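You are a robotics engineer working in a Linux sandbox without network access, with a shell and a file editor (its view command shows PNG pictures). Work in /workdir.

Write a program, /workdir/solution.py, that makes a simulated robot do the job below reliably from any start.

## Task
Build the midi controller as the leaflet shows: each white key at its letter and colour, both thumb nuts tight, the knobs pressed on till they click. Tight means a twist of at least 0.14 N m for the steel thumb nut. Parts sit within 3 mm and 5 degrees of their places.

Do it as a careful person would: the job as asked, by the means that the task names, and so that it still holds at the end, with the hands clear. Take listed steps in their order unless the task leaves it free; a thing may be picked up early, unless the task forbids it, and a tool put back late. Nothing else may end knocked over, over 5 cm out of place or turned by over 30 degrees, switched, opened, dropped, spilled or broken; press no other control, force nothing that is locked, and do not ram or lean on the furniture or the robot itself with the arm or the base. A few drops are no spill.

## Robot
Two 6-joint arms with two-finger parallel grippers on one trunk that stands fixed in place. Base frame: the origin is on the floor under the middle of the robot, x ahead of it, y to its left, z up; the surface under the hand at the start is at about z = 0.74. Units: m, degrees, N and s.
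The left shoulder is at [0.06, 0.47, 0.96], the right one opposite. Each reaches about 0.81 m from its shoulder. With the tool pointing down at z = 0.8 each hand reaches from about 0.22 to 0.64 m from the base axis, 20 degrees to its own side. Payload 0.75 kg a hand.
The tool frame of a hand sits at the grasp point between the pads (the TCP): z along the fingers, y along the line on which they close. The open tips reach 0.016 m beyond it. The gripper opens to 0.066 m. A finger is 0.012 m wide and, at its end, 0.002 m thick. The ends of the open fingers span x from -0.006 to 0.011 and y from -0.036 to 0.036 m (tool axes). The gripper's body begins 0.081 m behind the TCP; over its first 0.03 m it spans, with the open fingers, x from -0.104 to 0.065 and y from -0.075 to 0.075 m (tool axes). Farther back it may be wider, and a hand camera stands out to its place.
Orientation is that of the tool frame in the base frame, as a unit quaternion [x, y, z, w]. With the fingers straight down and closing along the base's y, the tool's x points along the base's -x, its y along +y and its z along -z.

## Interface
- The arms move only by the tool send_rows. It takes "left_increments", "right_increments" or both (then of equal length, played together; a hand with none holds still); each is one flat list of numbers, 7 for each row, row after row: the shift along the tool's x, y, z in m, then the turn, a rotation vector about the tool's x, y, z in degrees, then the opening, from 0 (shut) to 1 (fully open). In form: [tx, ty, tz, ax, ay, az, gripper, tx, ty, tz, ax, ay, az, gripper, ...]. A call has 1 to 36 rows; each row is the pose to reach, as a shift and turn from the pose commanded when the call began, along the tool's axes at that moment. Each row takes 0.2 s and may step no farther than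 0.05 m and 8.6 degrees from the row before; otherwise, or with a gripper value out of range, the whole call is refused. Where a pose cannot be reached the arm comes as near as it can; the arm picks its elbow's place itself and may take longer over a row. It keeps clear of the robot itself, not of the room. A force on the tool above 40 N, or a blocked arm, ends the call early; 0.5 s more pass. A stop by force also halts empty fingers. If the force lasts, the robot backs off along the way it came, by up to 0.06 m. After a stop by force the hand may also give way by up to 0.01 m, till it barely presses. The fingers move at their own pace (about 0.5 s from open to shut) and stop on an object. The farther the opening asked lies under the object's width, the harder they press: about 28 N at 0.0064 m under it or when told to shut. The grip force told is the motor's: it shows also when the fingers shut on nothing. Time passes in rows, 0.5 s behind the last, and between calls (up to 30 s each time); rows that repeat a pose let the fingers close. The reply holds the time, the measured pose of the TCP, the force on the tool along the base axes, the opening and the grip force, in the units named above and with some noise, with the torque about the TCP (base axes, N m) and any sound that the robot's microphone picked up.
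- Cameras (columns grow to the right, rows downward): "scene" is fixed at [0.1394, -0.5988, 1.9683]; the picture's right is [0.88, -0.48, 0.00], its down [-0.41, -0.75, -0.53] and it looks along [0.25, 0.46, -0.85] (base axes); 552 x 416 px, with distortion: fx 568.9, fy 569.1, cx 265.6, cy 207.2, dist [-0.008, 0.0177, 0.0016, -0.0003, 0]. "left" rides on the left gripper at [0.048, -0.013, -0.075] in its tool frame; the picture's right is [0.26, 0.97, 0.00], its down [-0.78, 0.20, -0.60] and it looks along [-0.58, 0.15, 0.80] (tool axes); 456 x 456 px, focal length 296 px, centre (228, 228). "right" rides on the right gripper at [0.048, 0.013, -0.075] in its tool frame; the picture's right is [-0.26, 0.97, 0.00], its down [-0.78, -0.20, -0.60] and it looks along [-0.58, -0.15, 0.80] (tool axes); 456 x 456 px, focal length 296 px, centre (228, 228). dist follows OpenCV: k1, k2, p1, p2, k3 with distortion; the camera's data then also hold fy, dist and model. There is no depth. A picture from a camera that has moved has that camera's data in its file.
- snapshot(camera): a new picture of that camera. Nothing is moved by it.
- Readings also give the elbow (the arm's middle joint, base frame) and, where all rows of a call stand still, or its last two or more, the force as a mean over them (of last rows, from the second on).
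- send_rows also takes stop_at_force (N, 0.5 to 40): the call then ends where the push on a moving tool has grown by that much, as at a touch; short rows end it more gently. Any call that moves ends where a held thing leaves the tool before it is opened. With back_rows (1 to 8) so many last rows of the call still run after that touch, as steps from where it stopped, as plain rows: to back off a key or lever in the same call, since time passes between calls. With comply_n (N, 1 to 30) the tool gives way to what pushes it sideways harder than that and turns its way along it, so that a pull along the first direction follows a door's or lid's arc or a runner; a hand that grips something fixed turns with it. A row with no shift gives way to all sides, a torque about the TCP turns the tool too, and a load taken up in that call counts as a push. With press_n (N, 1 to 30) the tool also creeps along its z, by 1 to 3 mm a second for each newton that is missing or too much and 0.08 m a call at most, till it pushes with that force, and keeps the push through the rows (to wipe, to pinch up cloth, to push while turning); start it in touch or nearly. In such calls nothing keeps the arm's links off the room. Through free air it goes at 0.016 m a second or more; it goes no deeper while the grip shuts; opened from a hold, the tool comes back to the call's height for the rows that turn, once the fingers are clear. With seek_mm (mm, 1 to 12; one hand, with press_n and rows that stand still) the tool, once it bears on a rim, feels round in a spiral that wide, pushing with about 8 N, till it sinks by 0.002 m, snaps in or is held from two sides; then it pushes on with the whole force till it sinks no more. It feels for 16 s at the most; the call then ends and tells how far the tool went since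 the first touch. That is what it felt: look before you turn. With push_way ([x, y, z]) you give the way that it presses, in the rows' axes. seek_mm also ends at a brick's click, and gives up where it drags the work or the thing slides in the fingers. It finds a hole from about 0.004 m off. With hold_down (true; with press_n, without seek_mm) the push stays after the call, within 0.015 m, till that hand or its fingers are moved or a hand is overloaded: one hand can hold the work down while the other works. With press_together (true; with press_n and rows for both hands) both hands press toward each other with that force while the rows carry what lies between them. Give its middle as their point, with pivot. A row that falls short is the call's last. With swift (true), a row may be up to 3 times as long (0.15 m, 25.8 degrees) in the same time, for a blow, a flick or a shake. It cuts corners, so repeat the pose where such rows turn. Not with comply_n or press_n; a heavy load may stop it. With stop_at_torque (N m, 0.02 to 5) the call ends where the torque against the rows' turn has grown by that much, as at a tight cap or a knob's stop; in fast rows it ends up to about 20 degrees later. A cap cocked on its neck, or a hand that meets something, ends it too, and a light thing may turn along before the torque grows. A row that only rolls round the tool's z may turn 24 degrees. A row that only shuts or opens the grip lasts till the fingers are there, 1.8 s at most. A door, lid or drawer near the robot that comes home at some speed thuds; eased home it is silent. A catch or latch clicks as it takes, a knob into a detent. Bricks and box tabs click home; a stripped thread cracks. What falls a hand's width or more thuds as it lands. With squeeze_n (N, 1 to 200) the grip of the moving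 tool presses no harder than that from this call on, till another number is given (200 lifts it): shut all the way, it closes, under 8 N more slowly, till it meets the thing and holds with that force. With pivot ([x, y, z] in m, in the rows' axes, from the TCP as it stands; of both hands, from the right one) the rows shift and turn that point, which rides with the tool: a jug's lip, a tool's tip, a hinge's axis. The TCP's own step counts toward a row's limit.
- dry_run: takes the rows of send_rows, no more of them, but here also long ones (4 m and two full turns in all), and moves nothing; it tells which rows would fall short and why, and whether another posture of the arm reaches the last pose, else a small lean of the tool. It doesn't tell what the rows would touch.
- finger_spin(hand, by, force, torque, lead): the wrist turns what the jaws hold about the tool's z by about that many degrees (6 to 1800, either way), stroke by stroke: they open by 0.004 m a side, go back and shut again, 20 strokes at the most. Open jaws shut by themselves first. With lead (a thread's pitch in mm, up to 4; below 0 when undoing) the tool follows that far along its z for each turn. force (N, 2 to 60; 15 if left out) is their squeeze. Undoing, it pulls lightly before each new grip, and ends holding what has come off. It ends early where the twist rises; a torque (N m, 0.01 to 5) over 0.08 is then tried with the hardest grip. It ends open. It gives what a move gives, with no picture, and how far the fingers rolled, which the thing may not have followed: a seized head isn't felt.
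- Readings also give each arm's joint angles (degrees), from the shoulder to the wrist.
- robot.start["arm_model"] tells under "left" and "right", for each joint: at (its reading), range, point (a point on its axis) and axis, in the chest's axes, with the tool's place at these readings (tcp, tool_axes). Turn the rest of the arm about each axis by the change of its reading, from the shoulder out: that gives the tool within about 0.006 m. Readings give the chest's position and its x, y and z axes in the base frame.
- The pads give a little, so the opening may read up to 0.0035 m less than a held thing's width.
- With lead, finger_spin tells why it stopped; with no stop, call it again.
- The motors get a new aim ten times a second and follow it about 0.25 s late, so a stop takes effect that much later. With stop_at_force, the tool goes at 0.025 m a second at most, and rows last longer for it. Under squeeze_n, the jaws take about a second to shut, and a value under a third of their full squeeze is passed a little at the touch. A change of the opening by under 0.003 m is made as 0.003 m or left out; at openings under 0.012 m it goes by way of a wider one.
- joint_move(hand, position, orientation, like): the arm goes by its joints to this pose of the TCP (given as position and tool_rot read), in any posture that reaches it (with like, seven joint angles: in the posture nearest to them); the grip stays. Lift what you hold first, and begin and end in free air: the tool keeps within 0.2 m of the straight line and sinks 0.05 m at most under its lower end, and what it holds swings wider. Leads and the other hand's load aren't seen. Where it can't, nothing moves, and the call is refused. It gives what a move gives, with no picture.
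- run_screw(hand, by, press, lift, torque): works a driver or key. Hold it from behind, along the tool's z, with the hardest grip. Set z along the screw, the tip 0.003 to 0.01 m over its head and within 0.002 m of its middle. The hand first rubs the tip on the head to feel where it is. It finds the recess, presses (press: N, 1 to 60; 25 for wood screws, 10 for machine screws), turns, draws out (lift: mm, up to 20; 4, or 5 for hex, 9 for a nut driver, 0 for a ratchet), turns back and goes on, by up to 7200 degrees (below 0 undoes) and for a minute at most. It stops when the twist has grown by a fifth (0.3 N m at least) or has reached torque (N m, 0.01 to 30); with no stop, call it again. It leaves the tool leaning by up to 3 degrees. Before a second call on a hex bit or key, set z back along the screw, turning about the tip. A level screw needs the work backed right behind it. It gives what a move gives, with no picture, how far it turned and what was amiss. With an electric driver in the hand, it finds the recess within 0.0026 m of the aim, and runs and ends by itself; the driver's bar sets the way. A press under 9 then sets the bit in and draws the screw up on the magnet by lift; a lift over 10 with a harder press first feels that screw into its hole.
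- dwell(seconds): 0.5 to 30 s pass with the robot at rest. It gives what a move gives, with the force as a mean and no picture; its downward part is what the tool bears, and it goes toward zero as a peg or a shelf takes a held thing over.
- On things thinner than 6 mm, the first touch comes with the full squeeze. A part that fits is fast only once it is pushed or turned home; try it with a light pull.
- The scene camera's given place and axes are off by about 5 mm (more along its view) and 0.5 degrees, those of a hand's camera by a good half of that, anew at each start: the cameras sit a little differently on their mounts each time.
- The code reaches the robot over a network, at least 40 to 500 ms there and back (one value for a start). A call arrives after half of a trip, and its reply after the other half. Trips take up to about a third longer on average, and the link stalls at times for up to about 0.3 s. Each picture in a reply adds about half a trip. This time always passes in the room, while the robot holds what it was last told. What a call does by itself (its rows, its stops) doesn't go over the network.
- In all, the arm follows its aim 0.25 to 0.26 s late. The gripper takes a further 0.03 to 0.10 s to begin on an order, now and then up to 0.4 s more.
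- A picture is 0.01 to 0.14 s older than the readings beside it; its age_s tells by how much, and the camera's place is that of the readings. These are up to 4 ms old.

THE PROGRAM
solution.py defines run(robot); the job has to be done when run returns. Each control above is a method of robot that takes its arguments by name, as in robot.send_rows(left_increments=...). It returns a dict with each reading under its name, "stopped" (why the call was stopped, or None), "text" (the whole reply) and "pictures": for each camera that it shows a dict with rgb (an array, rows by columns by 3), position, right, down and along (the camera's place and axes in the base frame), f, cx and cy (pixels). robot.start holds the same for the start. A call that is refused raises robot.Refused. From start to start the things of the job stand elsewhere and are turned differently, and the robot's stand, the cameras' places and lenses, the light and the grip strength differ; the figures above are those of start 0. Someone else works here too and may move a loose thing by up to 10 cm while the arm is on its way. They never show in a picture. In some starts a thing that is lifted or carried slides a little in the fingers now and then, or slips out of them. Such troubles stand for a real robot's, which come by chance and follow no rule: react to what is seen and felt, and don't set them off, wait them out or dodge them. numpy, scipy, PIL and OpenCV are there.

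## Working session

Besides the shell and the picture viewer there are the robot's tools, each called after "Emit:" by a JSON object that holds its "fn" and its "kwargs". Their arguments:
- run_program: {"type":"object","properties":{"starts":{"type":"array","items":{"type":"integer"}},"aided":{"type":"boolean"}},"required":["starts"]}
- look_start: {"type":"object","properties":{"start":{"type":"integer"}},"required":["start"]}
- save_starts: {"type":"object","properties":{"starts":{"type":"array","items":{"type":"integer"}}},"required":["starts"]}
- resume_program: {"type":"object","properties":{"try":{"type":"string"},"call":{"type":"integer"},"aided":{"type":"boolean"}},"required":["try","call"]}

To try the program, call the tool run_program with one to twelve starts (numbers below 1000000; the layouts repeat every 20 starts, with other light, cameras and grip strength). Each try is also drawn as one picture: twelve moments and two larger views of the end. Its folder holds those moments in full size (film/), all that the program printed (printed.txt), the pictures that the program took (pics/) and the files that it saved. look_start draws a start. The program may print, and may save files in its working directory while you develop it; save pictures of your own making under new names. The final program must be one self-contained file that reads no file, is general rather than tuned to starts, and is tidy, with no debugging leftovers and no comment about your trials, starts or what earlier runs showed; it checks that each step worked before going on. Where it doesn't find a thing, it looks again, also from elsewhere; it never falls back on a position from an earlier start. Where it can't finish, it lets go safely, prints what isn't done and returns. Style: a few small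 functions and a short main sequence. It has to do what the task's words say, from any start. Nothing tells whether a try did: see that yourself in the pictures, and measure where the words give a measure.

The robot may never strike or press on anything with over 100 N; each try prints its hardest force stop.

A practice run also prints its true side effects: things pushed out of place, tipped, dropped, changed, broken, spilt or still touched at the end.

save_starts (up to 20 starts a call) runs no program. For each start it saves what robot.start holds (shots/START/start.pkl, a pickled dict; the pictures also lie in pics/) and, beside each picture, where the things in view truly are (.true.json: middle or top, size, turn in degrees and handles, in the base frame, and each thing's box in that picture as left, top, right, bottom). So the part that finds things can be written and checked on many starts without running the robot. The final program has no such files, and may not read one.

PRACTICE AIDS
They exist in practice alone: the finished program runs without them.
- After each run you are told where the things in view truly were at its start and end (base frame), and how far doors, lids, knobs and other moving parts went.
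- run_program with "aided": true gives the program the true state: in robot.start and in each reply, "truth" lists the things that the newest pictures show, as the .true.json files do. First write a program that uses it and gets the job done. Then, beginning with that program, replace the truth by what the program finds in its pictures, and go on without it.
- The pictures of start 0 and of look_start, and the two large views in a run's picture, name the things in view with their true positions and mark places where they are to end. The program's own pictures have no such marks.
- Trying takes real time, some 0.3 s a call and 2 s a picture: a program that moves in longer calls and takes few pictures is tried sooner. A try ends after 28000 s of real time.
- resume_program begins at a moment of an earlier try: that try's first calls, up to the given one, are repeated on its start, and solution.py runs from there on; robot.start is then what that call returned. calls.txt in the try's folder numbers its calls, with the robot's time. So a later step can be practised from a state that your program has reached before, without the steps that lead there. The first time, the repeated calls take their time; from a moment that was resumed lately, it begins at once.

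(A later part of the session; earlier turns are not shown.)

```bash
cd /workdir; cat src/f_find.py; for f in dev/mk.sh dev/mkr.sh dev/devtools.py dev/res.py dev/exp.py dev/p1.py dev/sh.py dev/m2.py; do echo "### $f"; cat $f; done
```

```text
# ---------------------------------------------------------------- finding things

# Hues against the mat: log(red / green) and log(blue / green).
HUES = {'mat': (0, 0), 'grey': (0.12, 0.11), 'wood': (0.32, -0.29), 'cheek': (0.38, -0.05), 'felt': (1.3, 0.15),
        'blue': (-0.16, 0.32), 'orange': (0.72, -1.05), 'green': (-0.7, -0.6)}
CELL = 2.0
GRID = np.dstack(np.meshgrid(np.arange(180, 800, CELL), np.arange(-700, 700, CELL), indexing='ij'))


def tint(view):
    """The picture as two hues and a brightness, all against the mat's colour."""
    if view.tints is None:
        logs = np.log((cv2.GaussianBlur(view.rgb, (0, 0), 1.0) + 4) / (view.arm.mat_colour + 4))
        view.tints = np.dstack([logs[..., 0] - logs[..., 1], logs[..., 2] - logs[..., 1], logs.mean(2)]).astype(np.float32)
    return view.tints


def colour_masks(tints):
    nearest = norm(tints[..., None, :2] - np.array(list(HUES.values()), np.float32)).argmin(-1)
    masks = {name: nearest == k for k, name in enumerate(HUES)}
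    masks['bare'] = masks['mat'] | masks['wood'] | masks['cheek']
    masks['mat'] = masks['mat'] & (tints[..., 2] > -0.7)
    masks['white'] = masks['grey'] & (tints[..., 2] > 0.2)
    masks['black'] = masks['grey'] & (tints[..., 2] < 0.1) | (tints[..., 2] < -0.85)
    masks['strip'] = masks['grey'] & (tints[..., 2] > -0.4) | masks['green']
    masks['table'] = (masks['wood'] | masks['cheek']) & (tints[..., 2] > -0.7)
    masks['steel'] = masks['grey'] & (tints[..., 2] > -1.1)
    masks['orange'] = masks['orange'] | (tints[..., 0] > 0.45) & (tints[..., 1] < -0.45)
    return masks


def floor_plan(views, z):
    """Colour masks of the table from above at height z, each spot from the view that shows it most steeply."""
    points = lifted(GRID.reshape(-1, 2), z)
    tints, best = np.zeros((len(points), 3), np.float32), np.full(len(points), 0.55)
    for view in views:
        steep = unit(view.camera[:3, 3] - points)[:, 2] * view.shows(points)
        uv = pixel(apply(inv(view.camera), points)).reshape(GRID.shape)
        better = steep > best
        tints[better], best[better] = view.colours(uv, tint(view)).reshape(-1, 3)[better], steep[better]
    seen = (best > 0.55).reshape(GRID.shape[:2])
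    return {name: mask & seen for name, mask in colour_masks(tints.reshape(seen.shape + (3,))).items()} | {'seen': seen}


def stencil(length, width, yaw):
    r = int(np.hypot(length, width) / 2 / CELL) + 6
    x, y = np.meshgrid(*[np.arange(-r, r + 1) * CELL] * 2, indexing='ij')
    c, s = np.cos(np.radians(yaw)), np.sin(np.radians(yaw))
    return np.maximum(abs(c * x + s * y) - length / 2, abs(c * y - s * x) - width / 2)


def bars(mask, clutter, length, width, count):
    """Level poses of the patches in mask that look most like a bar of that size without clutter round it, best first."""
    best, angle = np.zeros(mask.shape, np.float32), np.zeros(mask.shape)
    for yaw in np.arange(0, 180, np.clip(600 / length, 4, 45)):
        outside = stencil(length, width, yaw)
        core, rim = outside <= 0, (outside > 5) & (outside < 12)
        score = cv2.filter2D(mask.astype(np.float32), -1, core / core.sum()) - cv2.filter2D(clutter.astype(np.float32), -1, rim / rim.sum())
        angle[score > best] = yaw
        best = np.maximum(best, score)
    found = []
    while len(found) < count and best.max() > 0.2:
        i = np.unravel_index(best.argmax(), best.shape)
        found.append(shift(*GRID[i]) @ turn('z', angle[i]))
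        local = abs((GRID - GRID[i]) @ found[-1][:2, :2])
        best[(local[..., 0] < 0.6 * length + 4) & (local[..., 1] < 0.6 * width + 6)] = 0
    return found


def best_views(views, points, others, count):
    """The views that show these points best: whole, near and from above."""
    def worth(view):
        to = view.camera[:3, 3] - points.mean(0)
        return view.shows(points, others).mean() ** 2 * (0.3 + unit(to)[2]) / norm(to)
    near = [(worth(view), k) for k, view in enumerate(views) if norm(view.camera[:3, 3] - points.mean(0)) < 480]
    return [views[k] for value, k in sorted(near, reverse=True)[:count] if value > 0.25 * max(near)[0] > 0]


def tints_at(views, points, others):
    found = [view.colours(pixel(apply(inv(view.camera), points))[None], tint(view))[0][view.shows(points, others)] for view in views]
    return np.vstack(found)


def colour_match(part, T, views, others):
    """How well the colours agree with the part at T, from 0 to 1; a white key's label has to be its own."""
    tints = tints_at(views, apply(T, part.inside), others)
    if not len(tints):
        return 0
    match = min(1, colour_masks(tints)['grey' if part.kind == 'white' else part.colour].mean() / (0.4 if part.kind == 'nut' else 0.75))
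    around = apply(T, part.middle + (part.corners - part.middle) * (1 + 18 / np.ptp(part.corners, axis=0)))
    around = tints_at(views, lifted(np.r_[around, (around + np.roll(around, 1, 0)) / 2][:, :2], around[:, 2].min() + 9), [*others, (part.shape, T)])
    if len(around) > 10:
        match *= min(1, colour_masks(around)['bare'].mean() / 0.45)
    if part.kind == 'strip':
        board = tints_at(views, apply(T, [(x, y, 2) for x in range(-85, 86, 10) for y in (-8.7, 8.7)]), others)
        match *= len(board) and np.mean(board[:, 0] < -0.15) > 0.3
    if part.kind == 'white':
        match *= np.percentile(tints[:, 2], 75) > 0.2
        label = tints_at(views, apply(T, [(x, y, 15) for x in (-61, -58, -55) for y in (-4.4, 4.4)]), others) if T[2, 2] > 0.7 else ()
        if len(label) > 2:
            hue = unit(np.median(label[:, :2], 0) - HUES['grey'])
            nearest = max(WHITE_KEYS, key=lambda letter: hue @ unit(np.array(WHITE_KEYS[letter][1]) - HUES['grey']))
            match *= 1 if nearest + ' key' == part.name else 0.3
    return match


def refine(part, views, T, others, span=8, swing=8):
    """Fits the part near T. The result's score tells how surely it is there."""
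    views = best_views(views, apply(T, part.inside), others, 3)
    if not views:
        return Fit(T)
    T = slide(views[0], part.shape, T, span, 0.1 if part.round else swing, others)
    found = fit(views, part.shape, T, T, (8, 8, 8, 12, 6 + 6 * part.round, 8), others, (7, 4, 3, 2))
    found.score = found.share * min(1, found.count / 40) * colour_match(part, found.T, views, others)
    return found


def resting(part, rest, ground):
    """The part turned by rest, with its middle over the origin and its lowest point at height ground."""
    return shift(*-apply(rest, part.middle)[:2], ground - apply(rest, part.corners)[:, 2].min()) @ rest


def identify(part, views, spots, others, ground):
    """The best fit of the part at these level spots. An unusual way of lying has to fit clearly better."""
    best = Fit(None)
    for rests, odds in RESTS[part.round]:
        if best.score > 0.85 * odds:
            break
        for spot, rest in itertools.product(spots, rests):
            for yaw in (0,) if part.round and abs(rest[2, 2]) > 0.99 else (0, 180):
                found = refine(part, views, spot @ turn('z', yaw) @ resting(part, rest, ground[tuple(cells(spot[:2, 3]))]), others)
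                found.score *= odds
                best = max(best, found, key=lambda f: f.score)
    return best


def search(part, views, plan, others, ground):
    vacant = heights(others, 3) == 0
    floor = (ground == 0) & plan['black']
    mask, clutter = plan[part.colour] & vacant & ~floor, ~plan['bare'] & vacant & ~floor
    size = np.ptp(part.corners, axis=0) * (0.8 if part.kind == 'nut' else 1)
    spots = bars(mask, clutter, size[0], size[1] * (0.75 if part.kind in ('white', 'strip') else 1.1), 10 if part.kind == 'white' else 6)
    return identify(part, views, spots, others, np.maximum(ground, TABLE_Z))


def cells(points):
    return np.clip(((points[..., :2] - GRID[0, 0]) / CELL).round().astype(int), 0, np.array(GRID.shape[:2]) - 1)


def heights(things, margin=0):
    """The tops of these (shape, pose) pairs on the plan's grid; zero where there is none."""
    top = np.zeros(GRID.shape[:2], np.float32)
    blocks = [apply(T, corners) for shape, T in things for corners in shape.corners]
    for corners in sorted(blocks, key=lambda corners: corners[:, 2].max()):
        hull = cv2.convexHull(cells(corners)[:, ::-1].astype(np.int32))
        cv2.fillConvexPoly(top, hull, float(corners[:, 2].max()))
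        if margin:
            cv2.polylines(top, [hull], True, float(corners[:, 2].max()), int(2 * margin / CELL))
    return top


def ground_plan(views):
    """Heights of the table and the mat on the plan's grid; zero where there is no table."""
    def solid(name, z):
        return cv2.morphologyEx(floor_plan(views, z)[name].astype(np.uint8), cv2.MORPH_OPEN, np.ones((5, 5), np.uint8))
    labels, stats = cv2.connectedComponentsWithStats(cv2.dilate(solid('mat', MAT_Z), np.ones((3, 3), np.uint8)))[1:3]
    large = np.isin(labels, 1 + np.flatnonzero(stats[1:, cv2.CC_STAT_AREA] > 0.2 * stats[1:, cv2.CC_STAT_AREA].max()))
    box = cv2.boxPoints(cv2.minAreaRect(np.argwhere(large)[:, ::-1].astype(np.int32))).round().astype(np.int32)
    mat = cv2.fillConvexPoly(np.zeros(large.shape, np.uint8), box, 1)
    table = cv2.morphologyEx(solid('table', TABLE_Z) | mat, cv2.MORPH_CLOSE, np.ones((21, 21), np.uint8))
    return np.where(mat, MAT_Z, table * TABLE_Z).astype(np.float32)


def spot_case(view, others=()):
    """Finds the case in one picture by a wooden cheek, wherever it stands."""
    best = Fit(None)
    cheek = floor_plan([view], MAT_Z + 32)['cheek']
    for bar, yaw, side in itertools.product(bars(cheek, cheek, 165, 26, 3), (0, 180), (-1, 1)):
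        T = shift(z=MAT_Z) @ bar @ turn('z', yaw) @ shift(4.5, STUD_Y * side)
        found = fit([view], CASE, slide(view, CASE, T, 30, 9, others), T, (30, 30, 20, 6, 6, 8), others, (14, 8, 5, 3, 2))
        if found.count * found.share > best.count * best.share:
            best = found
    return best if best.share > 0.6 and best.count > 150 else None


# ---------------------------------------------------------------- calibration


def solve_errors(arm, sightings, case):
    def misses(error):
        base, mount, zero = arm.corrections(error)
        return np.r_[np.hstack([weight @ gap(seen, inv(base @ forward(arm.side, q + zero) @ mount) @ case)
                                for q, seen, weight in sightings]), error / ERROR_SPREAD]
    solved = least_squares(misses, np.zeros(18), loss='soft_l1', f_scale=2, x_scale=ERROR_SPREAD)
    arm.base, arm.mount, arm.zero = arm.corrections(solved.x)
    arm.error = solved.x  # DEV
    return np.sqrt(np.mean(solved.fun ** 2))


def sighting(view, found):
    spread = np.linalg.inv(found.info + 1e-3 * np.eye(6)) + np.diag([0.1, 0.1, 0.1, 0.03, 0.03, 0.03]) ** 2
    return view.q, inv(view.camera) @ found.T, np.linalg.cholesky(np.linalg.inv(spread)).T


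def mat_colour(view, case):
    """The mat's colour: its brightness beside the case, and its hue as it follows from the case's grey hinge bed."""
    def median(points):
        return np.median(view.colours(pixel(apply(inv(view.camera) @ case, points))[None])[0][view.shows(apply(case, points))], axis=0)
    ring = median(lifted([(x, y) for x in range(-115, 111, 10) for y in range(-135, 136, 10) if abs(x + 5) > 95 or abs(y) > 130], 0))
    bed = (median(lifted([(54, y) for y in range(-85, 86, 2)], 19.4)) + 4) / np.exp([HUES['grey'][0], 0, HUES['grey'][1]])
    return bed / bed.mean() * (ring.mean() + 4) - 4


def first_sight(arm):
    for x, y in ((510, 30), (510, -100), (510, 200), (380, 30), (510, 380), (380, 250)):
        poses = viewpoints(arm, (x, -y * SIGN[arm.side], MAT_Z), 340, MAT_Z + 150, rolls=(0,))
        if poses:
            arm.travel(min(poses, key=lambda p: p[0])[1], MAT_Z + 150)
            view = arm.look()
            found = spot_case(view)
            if found:
                return view, found
    raise Stuck('the case is not to be seen')


def calibrate(arm, case=None):
    """Looks at the case with the wrist in many postures and solves for the arm's errors. Returns the case's pose."""
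    view, found = first_sight(arm)
    if case is None:
        case = shift(*found.T[:2, 3], MAT_Z) @ turn('z', heading(found.T))
    sightings, colours = [sighting(view, found)], []
    solve_errors(arm, sightings, case)
    for k, roll in enumerate((0, 35, 70, 105, 60, 10, -35, -70, -110, -150, -175, -190)):
        poses = viewpoints(arm, case[:3, 3] + (0, 0, 20), (250, 215)[k % 2], MAT_Z + 100, rolls=(-roll * SIGN[arm.side],))
        if not poses:
            continue
        arm.travel(min(poses, key=lambda p: p[0] / 100 + p[1][:2, 2] @ (np.cos(2.4 * k), np.sin(2.4 * k)))[1], MAT_Z + 100)
        view = arm.look()
        found = fit([view], CASE, slide(view, CASE, case, 20 if len(sightings) < 5 else 8, 4), case, (20, 20, 20, 4, 4, 4), (), (12, 6, 3, 2))
        log(k, arm.q.round(), round(found.share, 2), int(found.count), gap(case, found.T).round(1))  # DEV
        if found.share > 0.65 and found.count > 150:
            sightings.append(sighting(view, found))
            colours.append(mat_colour(view, found.T))
            misfit = solve_errors(arm, sightings[len(sightings) > 3:], case)
    log('calibrated', len(sightings), round(misfit, 2), arm.error.round(1))  # DEV
    arm.mat_colour, arm.margin = np.nanmedian(colours, 0), 6
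    return case


class Stuck(Exception):
    """The job cannot go on."""


def look_down(arm, target, distance=280, rolls=(0,)):
    """A picture of target from as straight above as the arm can get, if it can."""
    poses = viewpoints(arm, target, distance, MAT_Z + distance / 2, rolls)
    if not poses:
        return []
    arm.grip = FULL_OPENING
    arm.travel(min(poses, key=lambda p: p[0] + max(0, p[1][0, 3] - 520))[1], MAT_Z + distance / 2)
    return [arm.look()]


def survey(arm, home, offset=0):
    """Pictures of the arm's half of the table."""
    spots = [(x, y) for x, way in ((30, 1), (-110, -1), (-240, 1)) for y in (20, 230, 440)[::way]]
    return [view for x, y in spots for view in look_down(arm, home[:3, 3] + (x + offset, -(y + 1.5 * offset) * SIGN[arm.side], 0))]


### dev/mk.sh
#!/bin/bash
# usage: mk.sh main.py  -> solution.py from src/*.py (without the z_ main) plus main
cd /workdir; cat src/[a-y]_*.py dev/devtools.py "$1" > solution.py; python3 -m py_compile solution.py
### dev/mkr.sh
#!/bin/bash
# usage: mkr.sh start main.py
cd /workdir; cat src/[a-y]_*.py dev/devtools.py dev/state$1.py dev/res.py dev/exp.py "$2" > solution.py; python3 -m py_compile solution.py
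### dev/devtools.py
import pickle,time,base64,zlib
np.set_printoptions(suppress=True,precision=2,linewidth=170)
def pack(v): return dict(rgb=v.rgb.astype(np.uint8),camera=v.camera,covered=np.packbits(v.covered),q=v.q,tool=v.tool,side=v.arm.side,mat=v.arm.mat_colour,mount=v.arm.mount)
def save(name,x): pickle.dump(x,open(name+'.pkl','wb'))
SHOTS=[]
def shot(view,items,tag=''):
    im=cv2.resize((255*(view.rgb/255)**0.7).astype(np.uint8),None,fx=1.5,fy=1.5,interpolation=cv2.INTER_CUBIC)
    for k,(shape,T) in enumerate(items):
        rows=view.edges(shape,T,[o for o in items if o[0] is not shape])
        if len(rows):
            for p in (view.project(rows,T)[0]+0.5)*1.5-0.5: cv2.circle(im,tuple((p*16).round().astype(int)),10,[(0,255,255),(255,255,0),(255,0,255),(0,255,0)][k%4],-1,cv2.LINE_AA,4)
    cv2.putText(im,tag,(5,20),0,0.6,(255,255,0),2);SHOTS.append(tag);cv2.imwrite('s%03d.jpg'%len(SHOTS),im[...,::-1],[1,88])
LOGF=open('log.txt','w') if __name__!='__main__' else None
def log(*a): print(*a,file=LOGF,flush=True)
### dev/res.py
def restored(robot):
    st=dict(robot.start);st['pictures']={s:dict(right=[1,0,0],down=[0,1,0],along=[0,0,1],position=[0,0,0]) for s in SIGN}
    class R:
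        start=st;log=[]
        def __getattr__(s,n):
            def f(**k):
                r=getattr(robot,n)(**k);R.log.append((n,k,{a:b for a,b in r.items() if a not in('pictures','truth')}));return r
            return f
    b=Bench(R());b.case=b.home=STATE['case'];b.ground=STATE['ground']
    for a,e,bias,m in zip(b.arms,STATE['err'],STATE['bias'],STATE['mat']):
        a.base,a.mount,a.zero=a.corrections(e);a.camera_bias=bias;a.mat_colour=m;a.margin=6
    for p in b.parts: p.T=STATE['T'][p.name]
    b.part={p.name:p for p in b.parts}
    return b
### dev/exp.py
def grab(b,arm,part,G,width,spare=7):
    arm.grip=66;arm.travel(shift(z=55)@part.T@G);v=arm.look()
    f=refine(part,[v],part.T,b.others(part));log('pre',part.name,round(f.score,2),gap(part.T,f.T));shot(v,[(part.shape,f.T)],'pre')
    if part.round: f.T=pose(part.T[:3,:3],f.T[:3,3])
    part.T=f.T;goal=part.T@G;arm.grip=min(66,width+2*spare)
    arm.follow(arm.line(shift(z=30)@goal,10),rest=1)
    trim=arm.settle(shift(z=18)@goal,(0,0,16),1.0);log('settle',arm.miss)
    arm.glide(trim@goal);log('at',gap(goal,arm.tool()))
    arm.set_grip(0);log('width',arm.opening,arm.reply[arm.side+'_gripper_force'],gap(goal,arm.tool()))
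    arm.held,arm.in_hand=part,inv(arm.tool())@part.T
    arm.follow(arm.line(shift(z=50)@goal,8),rest=2)
    inhand(b,arm)
def inhand(b,arm,v=None):
    v=v or arm.look();part=arm.held
    f=fit([v],part.shape,v.tool@arm.in_hand,v.tool@arm.in_hand,(2,2,2,2,2,2 if not part.round else .01),(),(8,4,3,2));shot(v,[(part.shape,f.T),(CASE,b.case)],'inhand')
    log('inhand',round(f.share,2),int(f.count),gap(arm.in_hand,inv(v.tool)@f.T),'sd',np.sqrt(np.diag(np.linalg.inv(f.info+np.eye(6)/25))),'w',arm.opening);arm.in_hand=inv(v.tool)@f.T;log('   tool in part',inv(arm.in_hand)[:3,3],inv(arm.in_hand)[:3,1])
    return v
def seecase(b,arm,v=None):
    v=v or arm.look();oth=b.others()[1:]+([(arm.held.shape,v.tool@arm.in_hand)] if arm.held else [])
    f=fit([v],CASE,b.case,b.case,(3,3,2,.5,.5,1),oth,(8,4,3,2));log('case',round(f.share,2),int(f.count),gap(b.case,f.T),'sd',np.sqrt(np.diag(np.linalg.inv(f.info+np.eye(6)/25))));b.case=f.T;shot(v,[(CASE,b.case)],'case')
def tell(arm,tag,ref=None,pt=None):
    r=arm.reply;s=arm.side
    log(tag,'t',r['clock'],(apply(inv(ref)@arm.tool(),pt) if ref is not None else ''),'F',arm.force,'M',r[s+'_moment'],'w',round(arm.opening,1),r['stopped'] or '',[l for l in r['text'].split('\n') if not l.startswith(('left_','right_','clock','chest'))])
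### dev/p1.py
from c4 import *
def log(*a): pass
class FR:
    def __init__(s):
        s.start=pickle.load(open('/workdir/shots/0/start.pkl','rb'))
def bench_for(st):
    f=f'/workdir/dev/bench{st}.pkl';b=Bench(FR());d=pickle.load(open(f'/workdir/runs/009_start{st}/survey.pkl','rb'))
    for a,e in zip(b.arms,d['err']): a.base,a.mount,a.zero=a.corrections(e)
    if not os.path.exists(f):
        V,b.case,toT=survey_data(st);b.ground=ground_plan(V);plan=b.map(V)
        for p in sorted(b.parts,key=lambda p:-np.ptp(p.corners,axis=0)[0]): b.spot(p,V,plan)
        pickle.dump((b.case,b.ground,b.bare,[p.T for p in b.parts]),open(f,'wb'))
    b.case,b.ground,b.bare,Ts=pickle.load(open(f,'rb'));b.home=b.case
    for p,T in zip(b.parts,Ts): p.T=T
    return b
import lib;lib.log=log
def vacate(b,p):
    m=heights([(p.shape,p.T)],8)>0
    if p.kind in('rail','strip'):
        m&=heights([(Bl,b.home)],1)==0
    b.bare|=m&(b.ground>0)
Bl=Shape()
for y in(-75,75): Bl.block(rect(-178,-138,y-4,y+4),0,9)
for y in(-183,-297): Bl.block(rect(-93,-57,y-4,y+4),0,9)
def desc(m): return f"{m[0].side[0].upper()}{m[1].tips[0]}/{m[1].pitch}{'f' if m[1].flip else ''}"+('' if m[2] is None else '>(%d,%d,%d)'%(*m[2][:2,3],heading(m[2])))
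if __name__=='__main__':
  for st in eval(sys.argv[1]):
    b=bench_for(st);t0=time.time();s=''
    x=np.mean([(inv(a.base)@b.case)[0,3] for a in b.arms]);pull=np.clip(x-480,0,35);b.case=b.case@shift(-pull)
    rail=b.parts[14]
    if CASE.touches(rail.shape,inv(b.case)@rail.T,5):
        b.case=b.home;m=plan_aside(b,rail);s+=' aside:'+desc(m);vacate(b,rail);rail.T=m[2];b.case=b.home@shift(-pull)
    for p in b.parts:
        s+=f' [{p.name[:3]}'
        for k in range(3):
            if p.T is None: s+=' lost';break
            try: m=plan_move(b,p)
            except Stuck: s+=' UNREACH';break
            if m is None and not rail.seated and abs(rail.T[1,3])<200:
                m=plan_aside(b,rail);s+=' rail:'+desc(m);vacate(b,rail);rail.T=m[2];m=plan_move(b,p)
            if m is None: s+=' NONE';break
            s+=' '+desc(m);vacate(b,p)
            if m[2] is None: break
            p.T=m[2]
        p.seated=True;s+=']'
    print(st,round(x),f'{time.time()-t0:.0f}s',s,flush=True)
### dev/sh.py
import sys,glob,cv2,numpy as np
# sh.py run [indices] [scale]
d=glob.glob(f'/workdir/runs/{sys.argv[1]}*')[0];fs=sorted(glob.glob(d+'/s[0-9]*.jpg'))
if len(sys.argv)>2 and sys.argv[2]!='-': fs=[d+'/s%03d.jpg'%i for i in eval(sys.argv[2])]
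n=len(fs);c=1 if n==1 else 2 if n<=4 else 3 if n<=9 else 4;sz=min(684,1500//c)
ims=[cv2.resize(cv2.imread(f),(sz,sz),interpolation=cv2.INTER_AREA) for f in fs]
while len(ims)%c: ims.append(np.zeros_like(ims[0]))
cv2.imwrite('/workdir/v/a.png',np.vstack([np.hstack(ims[i:i+c]) for i in range(0,len(ims),c)]))
### dev/m2.py
def run(robot):
    arms=[Arm(robot,s) for s in('left','right')];L,R=arms
    park(R);case=None;V=[]
    import builtins;pr=builtins.print;builtins.print=lambda *a,**k:None
    for a in arms:
        case=calibrate(a,case);V+=survey(a,case);park(a)
    builtins.print=pr
    save('survey',dict(case=case,views=[pack(v) for v in V],err=[a.error for a in arms],bias=[a.camera_bias for a in arms]))
    print(len(V),[round(a.misfit,2) for a in arms])
```

View /workdir/start0/pics/000_scene.png

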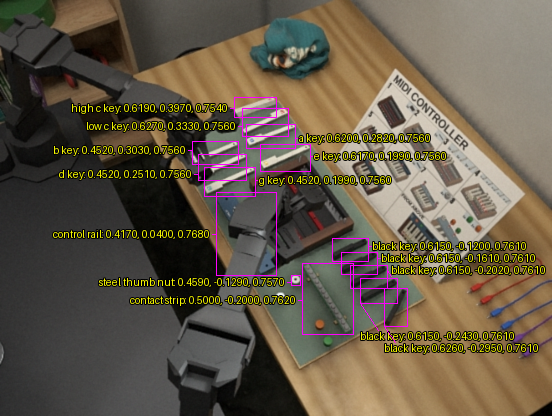

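```bash
cd /workdir; ls runs/018_start2 | head -40; cat runs/018_start2/log.txt | cut -c1-220 | head -40; python3 dev/sh.py 018; cat dev/c4.py; cat dev/x9.py; head -c 600 dev/state2.py
```

```text
calls.txt
film
film.png
log.txt
pics
printed.txt
s001.jpg
s002.jpg
s003.jpg
s004.jpg
s005.jpg
s006.jpg
s007.jpg
s008.jpg
s009.jpg
solution.py
pre left thumb nut 0.65 [ 1.15 -0.36 -2.02  0.1  -0.82 -0.1 ]
settle (0, array([0.09, 0.92, 0.1 ]))
at [-0.13  0.82  0.04  0.19 -0.06 -0.37]
width 19.599999999999998 33.4 [ 0.36  0.41  0.74  0.31  0.17 -0.26]
inhand 0.55 18 [-0.1   0.48  0.18 -0.14 -0.11 -0.  ] sd [1.3  1.13 2.45 4.17 3.51 5.  ] w 19.599999999999998
   tool in part [ 2.19 -0.13 22.58] [-0.  1. -0.]
inhand 0.77 24 [-0.04 -0.06  0.46  0.02 -0.07  0.  ] sd [1.35 1.09 1.99 4.1  2.78 5.  ] w 19.599999999999998
   tool in part [ 2.25 -0.06 22.12] [-0.  1. -0.]
case 0.87 100 [ 0.06  0.29  0.73 -0.02 -0.12  0.06] sd [0.8  0.52 2.45 1.18 2.18 0.35]
(2, array([-0.2 , -0.09,  0.63]))
hover t 203.1 [-0.2  -0.08  2.63] F [0.2 1.  2. ] M [-0.08, 0.06, -0.01] w 19.6  []
down-1 t 204.2 [ 0.57 -0.82 -1.49] F [0.6 1.1 2.5] M [0.0, 0.04, 0.08] w 19.6  []
down-4 t 205.1 [ 1.01 -0.81 -4.  ] F [2.1 0.9 1.9] M [-0.03, 0.02, 0.02] w 19.6  []
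down-7 t 205.9 [ 0.55 -0.45 -7.69] F [ 0.8 -0.7  3.4] M [0.01, 0.08, -0.02] w 19.5  []
down-10 t 206.8 [ 0.55 -0.41 -7.79] F [ 0.1 -0.7  6.6] M [-0.06, 0.15, 0.01] w 19.5  []
spin t 283.6 [  1.12   1.88 -25.22] F [-0.6 -0.4  0.4] M [0.01, -0.05, 0.08] w 66.0  ['fingers rolled: 160.0', 'strokes: 5']
[28.3, 46.6, 0.0, 66.2, 0.4, 67.7, 166.6]
spin t 315.2 [ -1.48  -0.38 -26.52] F [4.5 1.3 0.3] M [-0.07, 0.03, 0.11] w 16.1 the arm has no room for the strokes ['fingers rolled: 4.0', 'strokes: 3', 'stopped: the arm has no room for the strokes']
[28.0, 46.7, 0.0, 66.3, 0.9, 68.3, 162.1]
spin t 339.9 [ -1.91  -0.56 -26.92] F [ 2.7  2.3 -0.2] M [-0.03, 0.03, 0.04] w 15.4 the arm has no room for the strokes ['fingers rolled: 3.0', 'strokes: 3', 'stopped: the arm has no room for the strokes']
[27.8, 46.6, 0.0, 66.5, 1.6, 68.2, 175.1]
from lib import *
import json
STAND={0:(0,0),10:(0,0),12:(0,0),1:(-50,0),11:(-50,0),14:(-50,0),2:(-100,-150),4:(0,-50),6:(0,-50),5:(-100,0),9:(-100,-50),16:(-100,-50),15:(-100,-100),17:(-100,-100),19:(-100,-100)}
def truth(st):
    d={}
    for f in glob.glob(f'/workdir/shots/{st%20}/pics/*.true.json'):
        for t in json.load(open(f))['things']: d[t['name'],tuple(t['centre'])]=t
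    return list(d.values())
def survey_data(st,run='009'):
    d=pickle.load(open(f'/workdir/runs/{run}_start{st}/survey.pkl','rb'))
    dx,dy=STAND.get(st%20,(-50,-100))
    V=[unpack(v) for v in d['views']]
    for side in SIGN:
        W=[v for v in V if v.arm.side==side];m=np.nanmedian([mat_colour(v,d['case']) for v in W if v.shows(apply(d['case'],[(54,0,19.4)]))[0]],0)
        for v in W: v.arm.mat_colour=m/m.mean()*v.arm.mat_colour.mean()
    return V,d['case'],shift(575+dx,40+dy,749)@inv(d['case'])
if __name__=='__main__':
  ims=[]
  for st in eval(sys.argv[1]):
    V,case,toT=survey_data(st);t0=time.time()
    plan=floor_plan(V,MAT_Z+10);ground=ground_plan(V);mat=ground==TABLE_Z
    P=kit();others=[(CASE,case)];TT=truth(st);im=planpic(plan);s=''
    for p in sorted(P,key=lambda p:-np.ptp(p.corners,axis=0)[0]):
        f=search(p,V,plan,others,ground)
        if f.T is None: s+=f' [{p.name} none]';continue
        p.T=f.T;others.append((p.shape,f.T));c=apply(toT@f.T,p.middle)
        t=min(TT,key=lambda t:norm(np.array(t['centre'])*1000-c));e=norm(np.array(t['centre'])*1000-c);tilt=np.degrees(np.arccos(f.T[2,2]))
        same=t['name'].replace('low ','')==p.name.lower() or p.kind in ('black','nut','rail') and p.kind in t['name']
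        s+=f' {p.name[:2] if p.kind!="strip" else "st"}{f.score*100:.0f}'+(f'/t{tilt:.0f}' if tilt>4 else '')+('' if e<4 and same and abs(tilt-t.get('tilt',0))<5 else f'<{c[0]:.0f},{c[1]:.0f},{c[2]:.0f}>' if e>12 else f'!({e:.0f},{t.get("tilt")},{t["name"]})')
    print(st,f'{time.time()-t0:.0f}s',s)
    h=heights(others)>0;cv2.drawContours(im,cv2.findContours(h[::-1,::-1].astype(np.uint8),cv2.RETR_LIST,1)[0],-1,(255,0,255),1);cv2.drawContours(im,cv2.findContours(mat[::-1,::-1].astype(np.uint8),cv2.RETR_LIST,1)[0],-1,(0,255,255),1);ims.append(im)
  tile(ims,2,out=sys.argv[2])
def run(robot):
    b=restored(robot);L,R=b.arms;nut=b.part['left thumb nut']
    nut.T=pose(at=nut.T[:3,3])
    G=grip_pose((0,0,7),0,0)
    grab(b,R,nut,G,20)
    def seat(z,yaw=0): return b.case@shift(STUD_X,-STUD_Y,STUD_TIP+z)@turn('z',yaw)
    R.travel(seat(25)@inv(R.in_hand));v=inhand(b,R);seecase(b,R,v)
    pt=R.in_hand[:3,3]
    trim=R.settle(seat(2)@inv(R.in_hand),pt,.35);log(R.miss);tell(R,'hover',seat(0),pt)
    v=R.look();shot(v,[(nut.shape,v.tool@R.in_hand),(CASE,b.case)],'hover')
    for z in (-1,-4,-7,-10):
        R.glide(trim@seat(z)@inv(R.in_hand));tell(R,'down%d'%z,seat(0),pt)
    v=R.look();shot(v,[(nut.shape,v.tool@R.in_hand),(CASE,b.case)],'down')
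    for k in range(3):
        R.note(b.robot.finger_spin(hand='right',by=720,lead=0.8,force=15,torque=0.16),lost=True);tell(R,'spin',seat(0),pt);log(R.reply['right_joint angles'])
        v=R.look();shot(v,[(nut.shape,seat(0)),(CASE,b.case)],'spin')
STATE=pickle.loads(zlib.decompress(base64.b64decode(b'eJzt1wucV3P+x/FSsW2xRUhbRPzZbS0hYtP5MZGMpJZSoutoonsz/eXSZYuKUPws0dTItZS1JJctZ5B12dxWsUtoXQr5G/6kKPr/GNZj/01m+p3v8f59z+f1ejye+7Aa4/zO53w/v2N87evmNajxbZekD5pWu3/fUQXpaXsMLR4yfMxve/cfNrLgt0OKBxcN6jtyZN8x6Wn1e48s6D9s6KiikcX9i9LXpqfV+fYn09N2Gjqg4keuTefXuDSdV7NfenK6a/qg/Jr5tfNrX5YurDOtzoCiMcMLvvmHdji3TXrqlIo/rzWtZtv0qaeeevKWTN/+T36NonS/qXnjZ3aZfs+izeVBwX8f13NE3ZKwxndNrPf3OpvOuiT13d8Pvv+57/+82RVv1Bq98zllNSrt44qfK5ycqvzPf/i5dOYyptUqGDkyfXb6oMLahTt988EK637/sXbN/J9d/vOjFO5a2QeZntdqdMPDX1/4yLKDP1s35uD7gh4XrGqz5ZLlQcH5T/Q/5tgGZe/+dUhpv6Zrw10f3fnx528rDz
```

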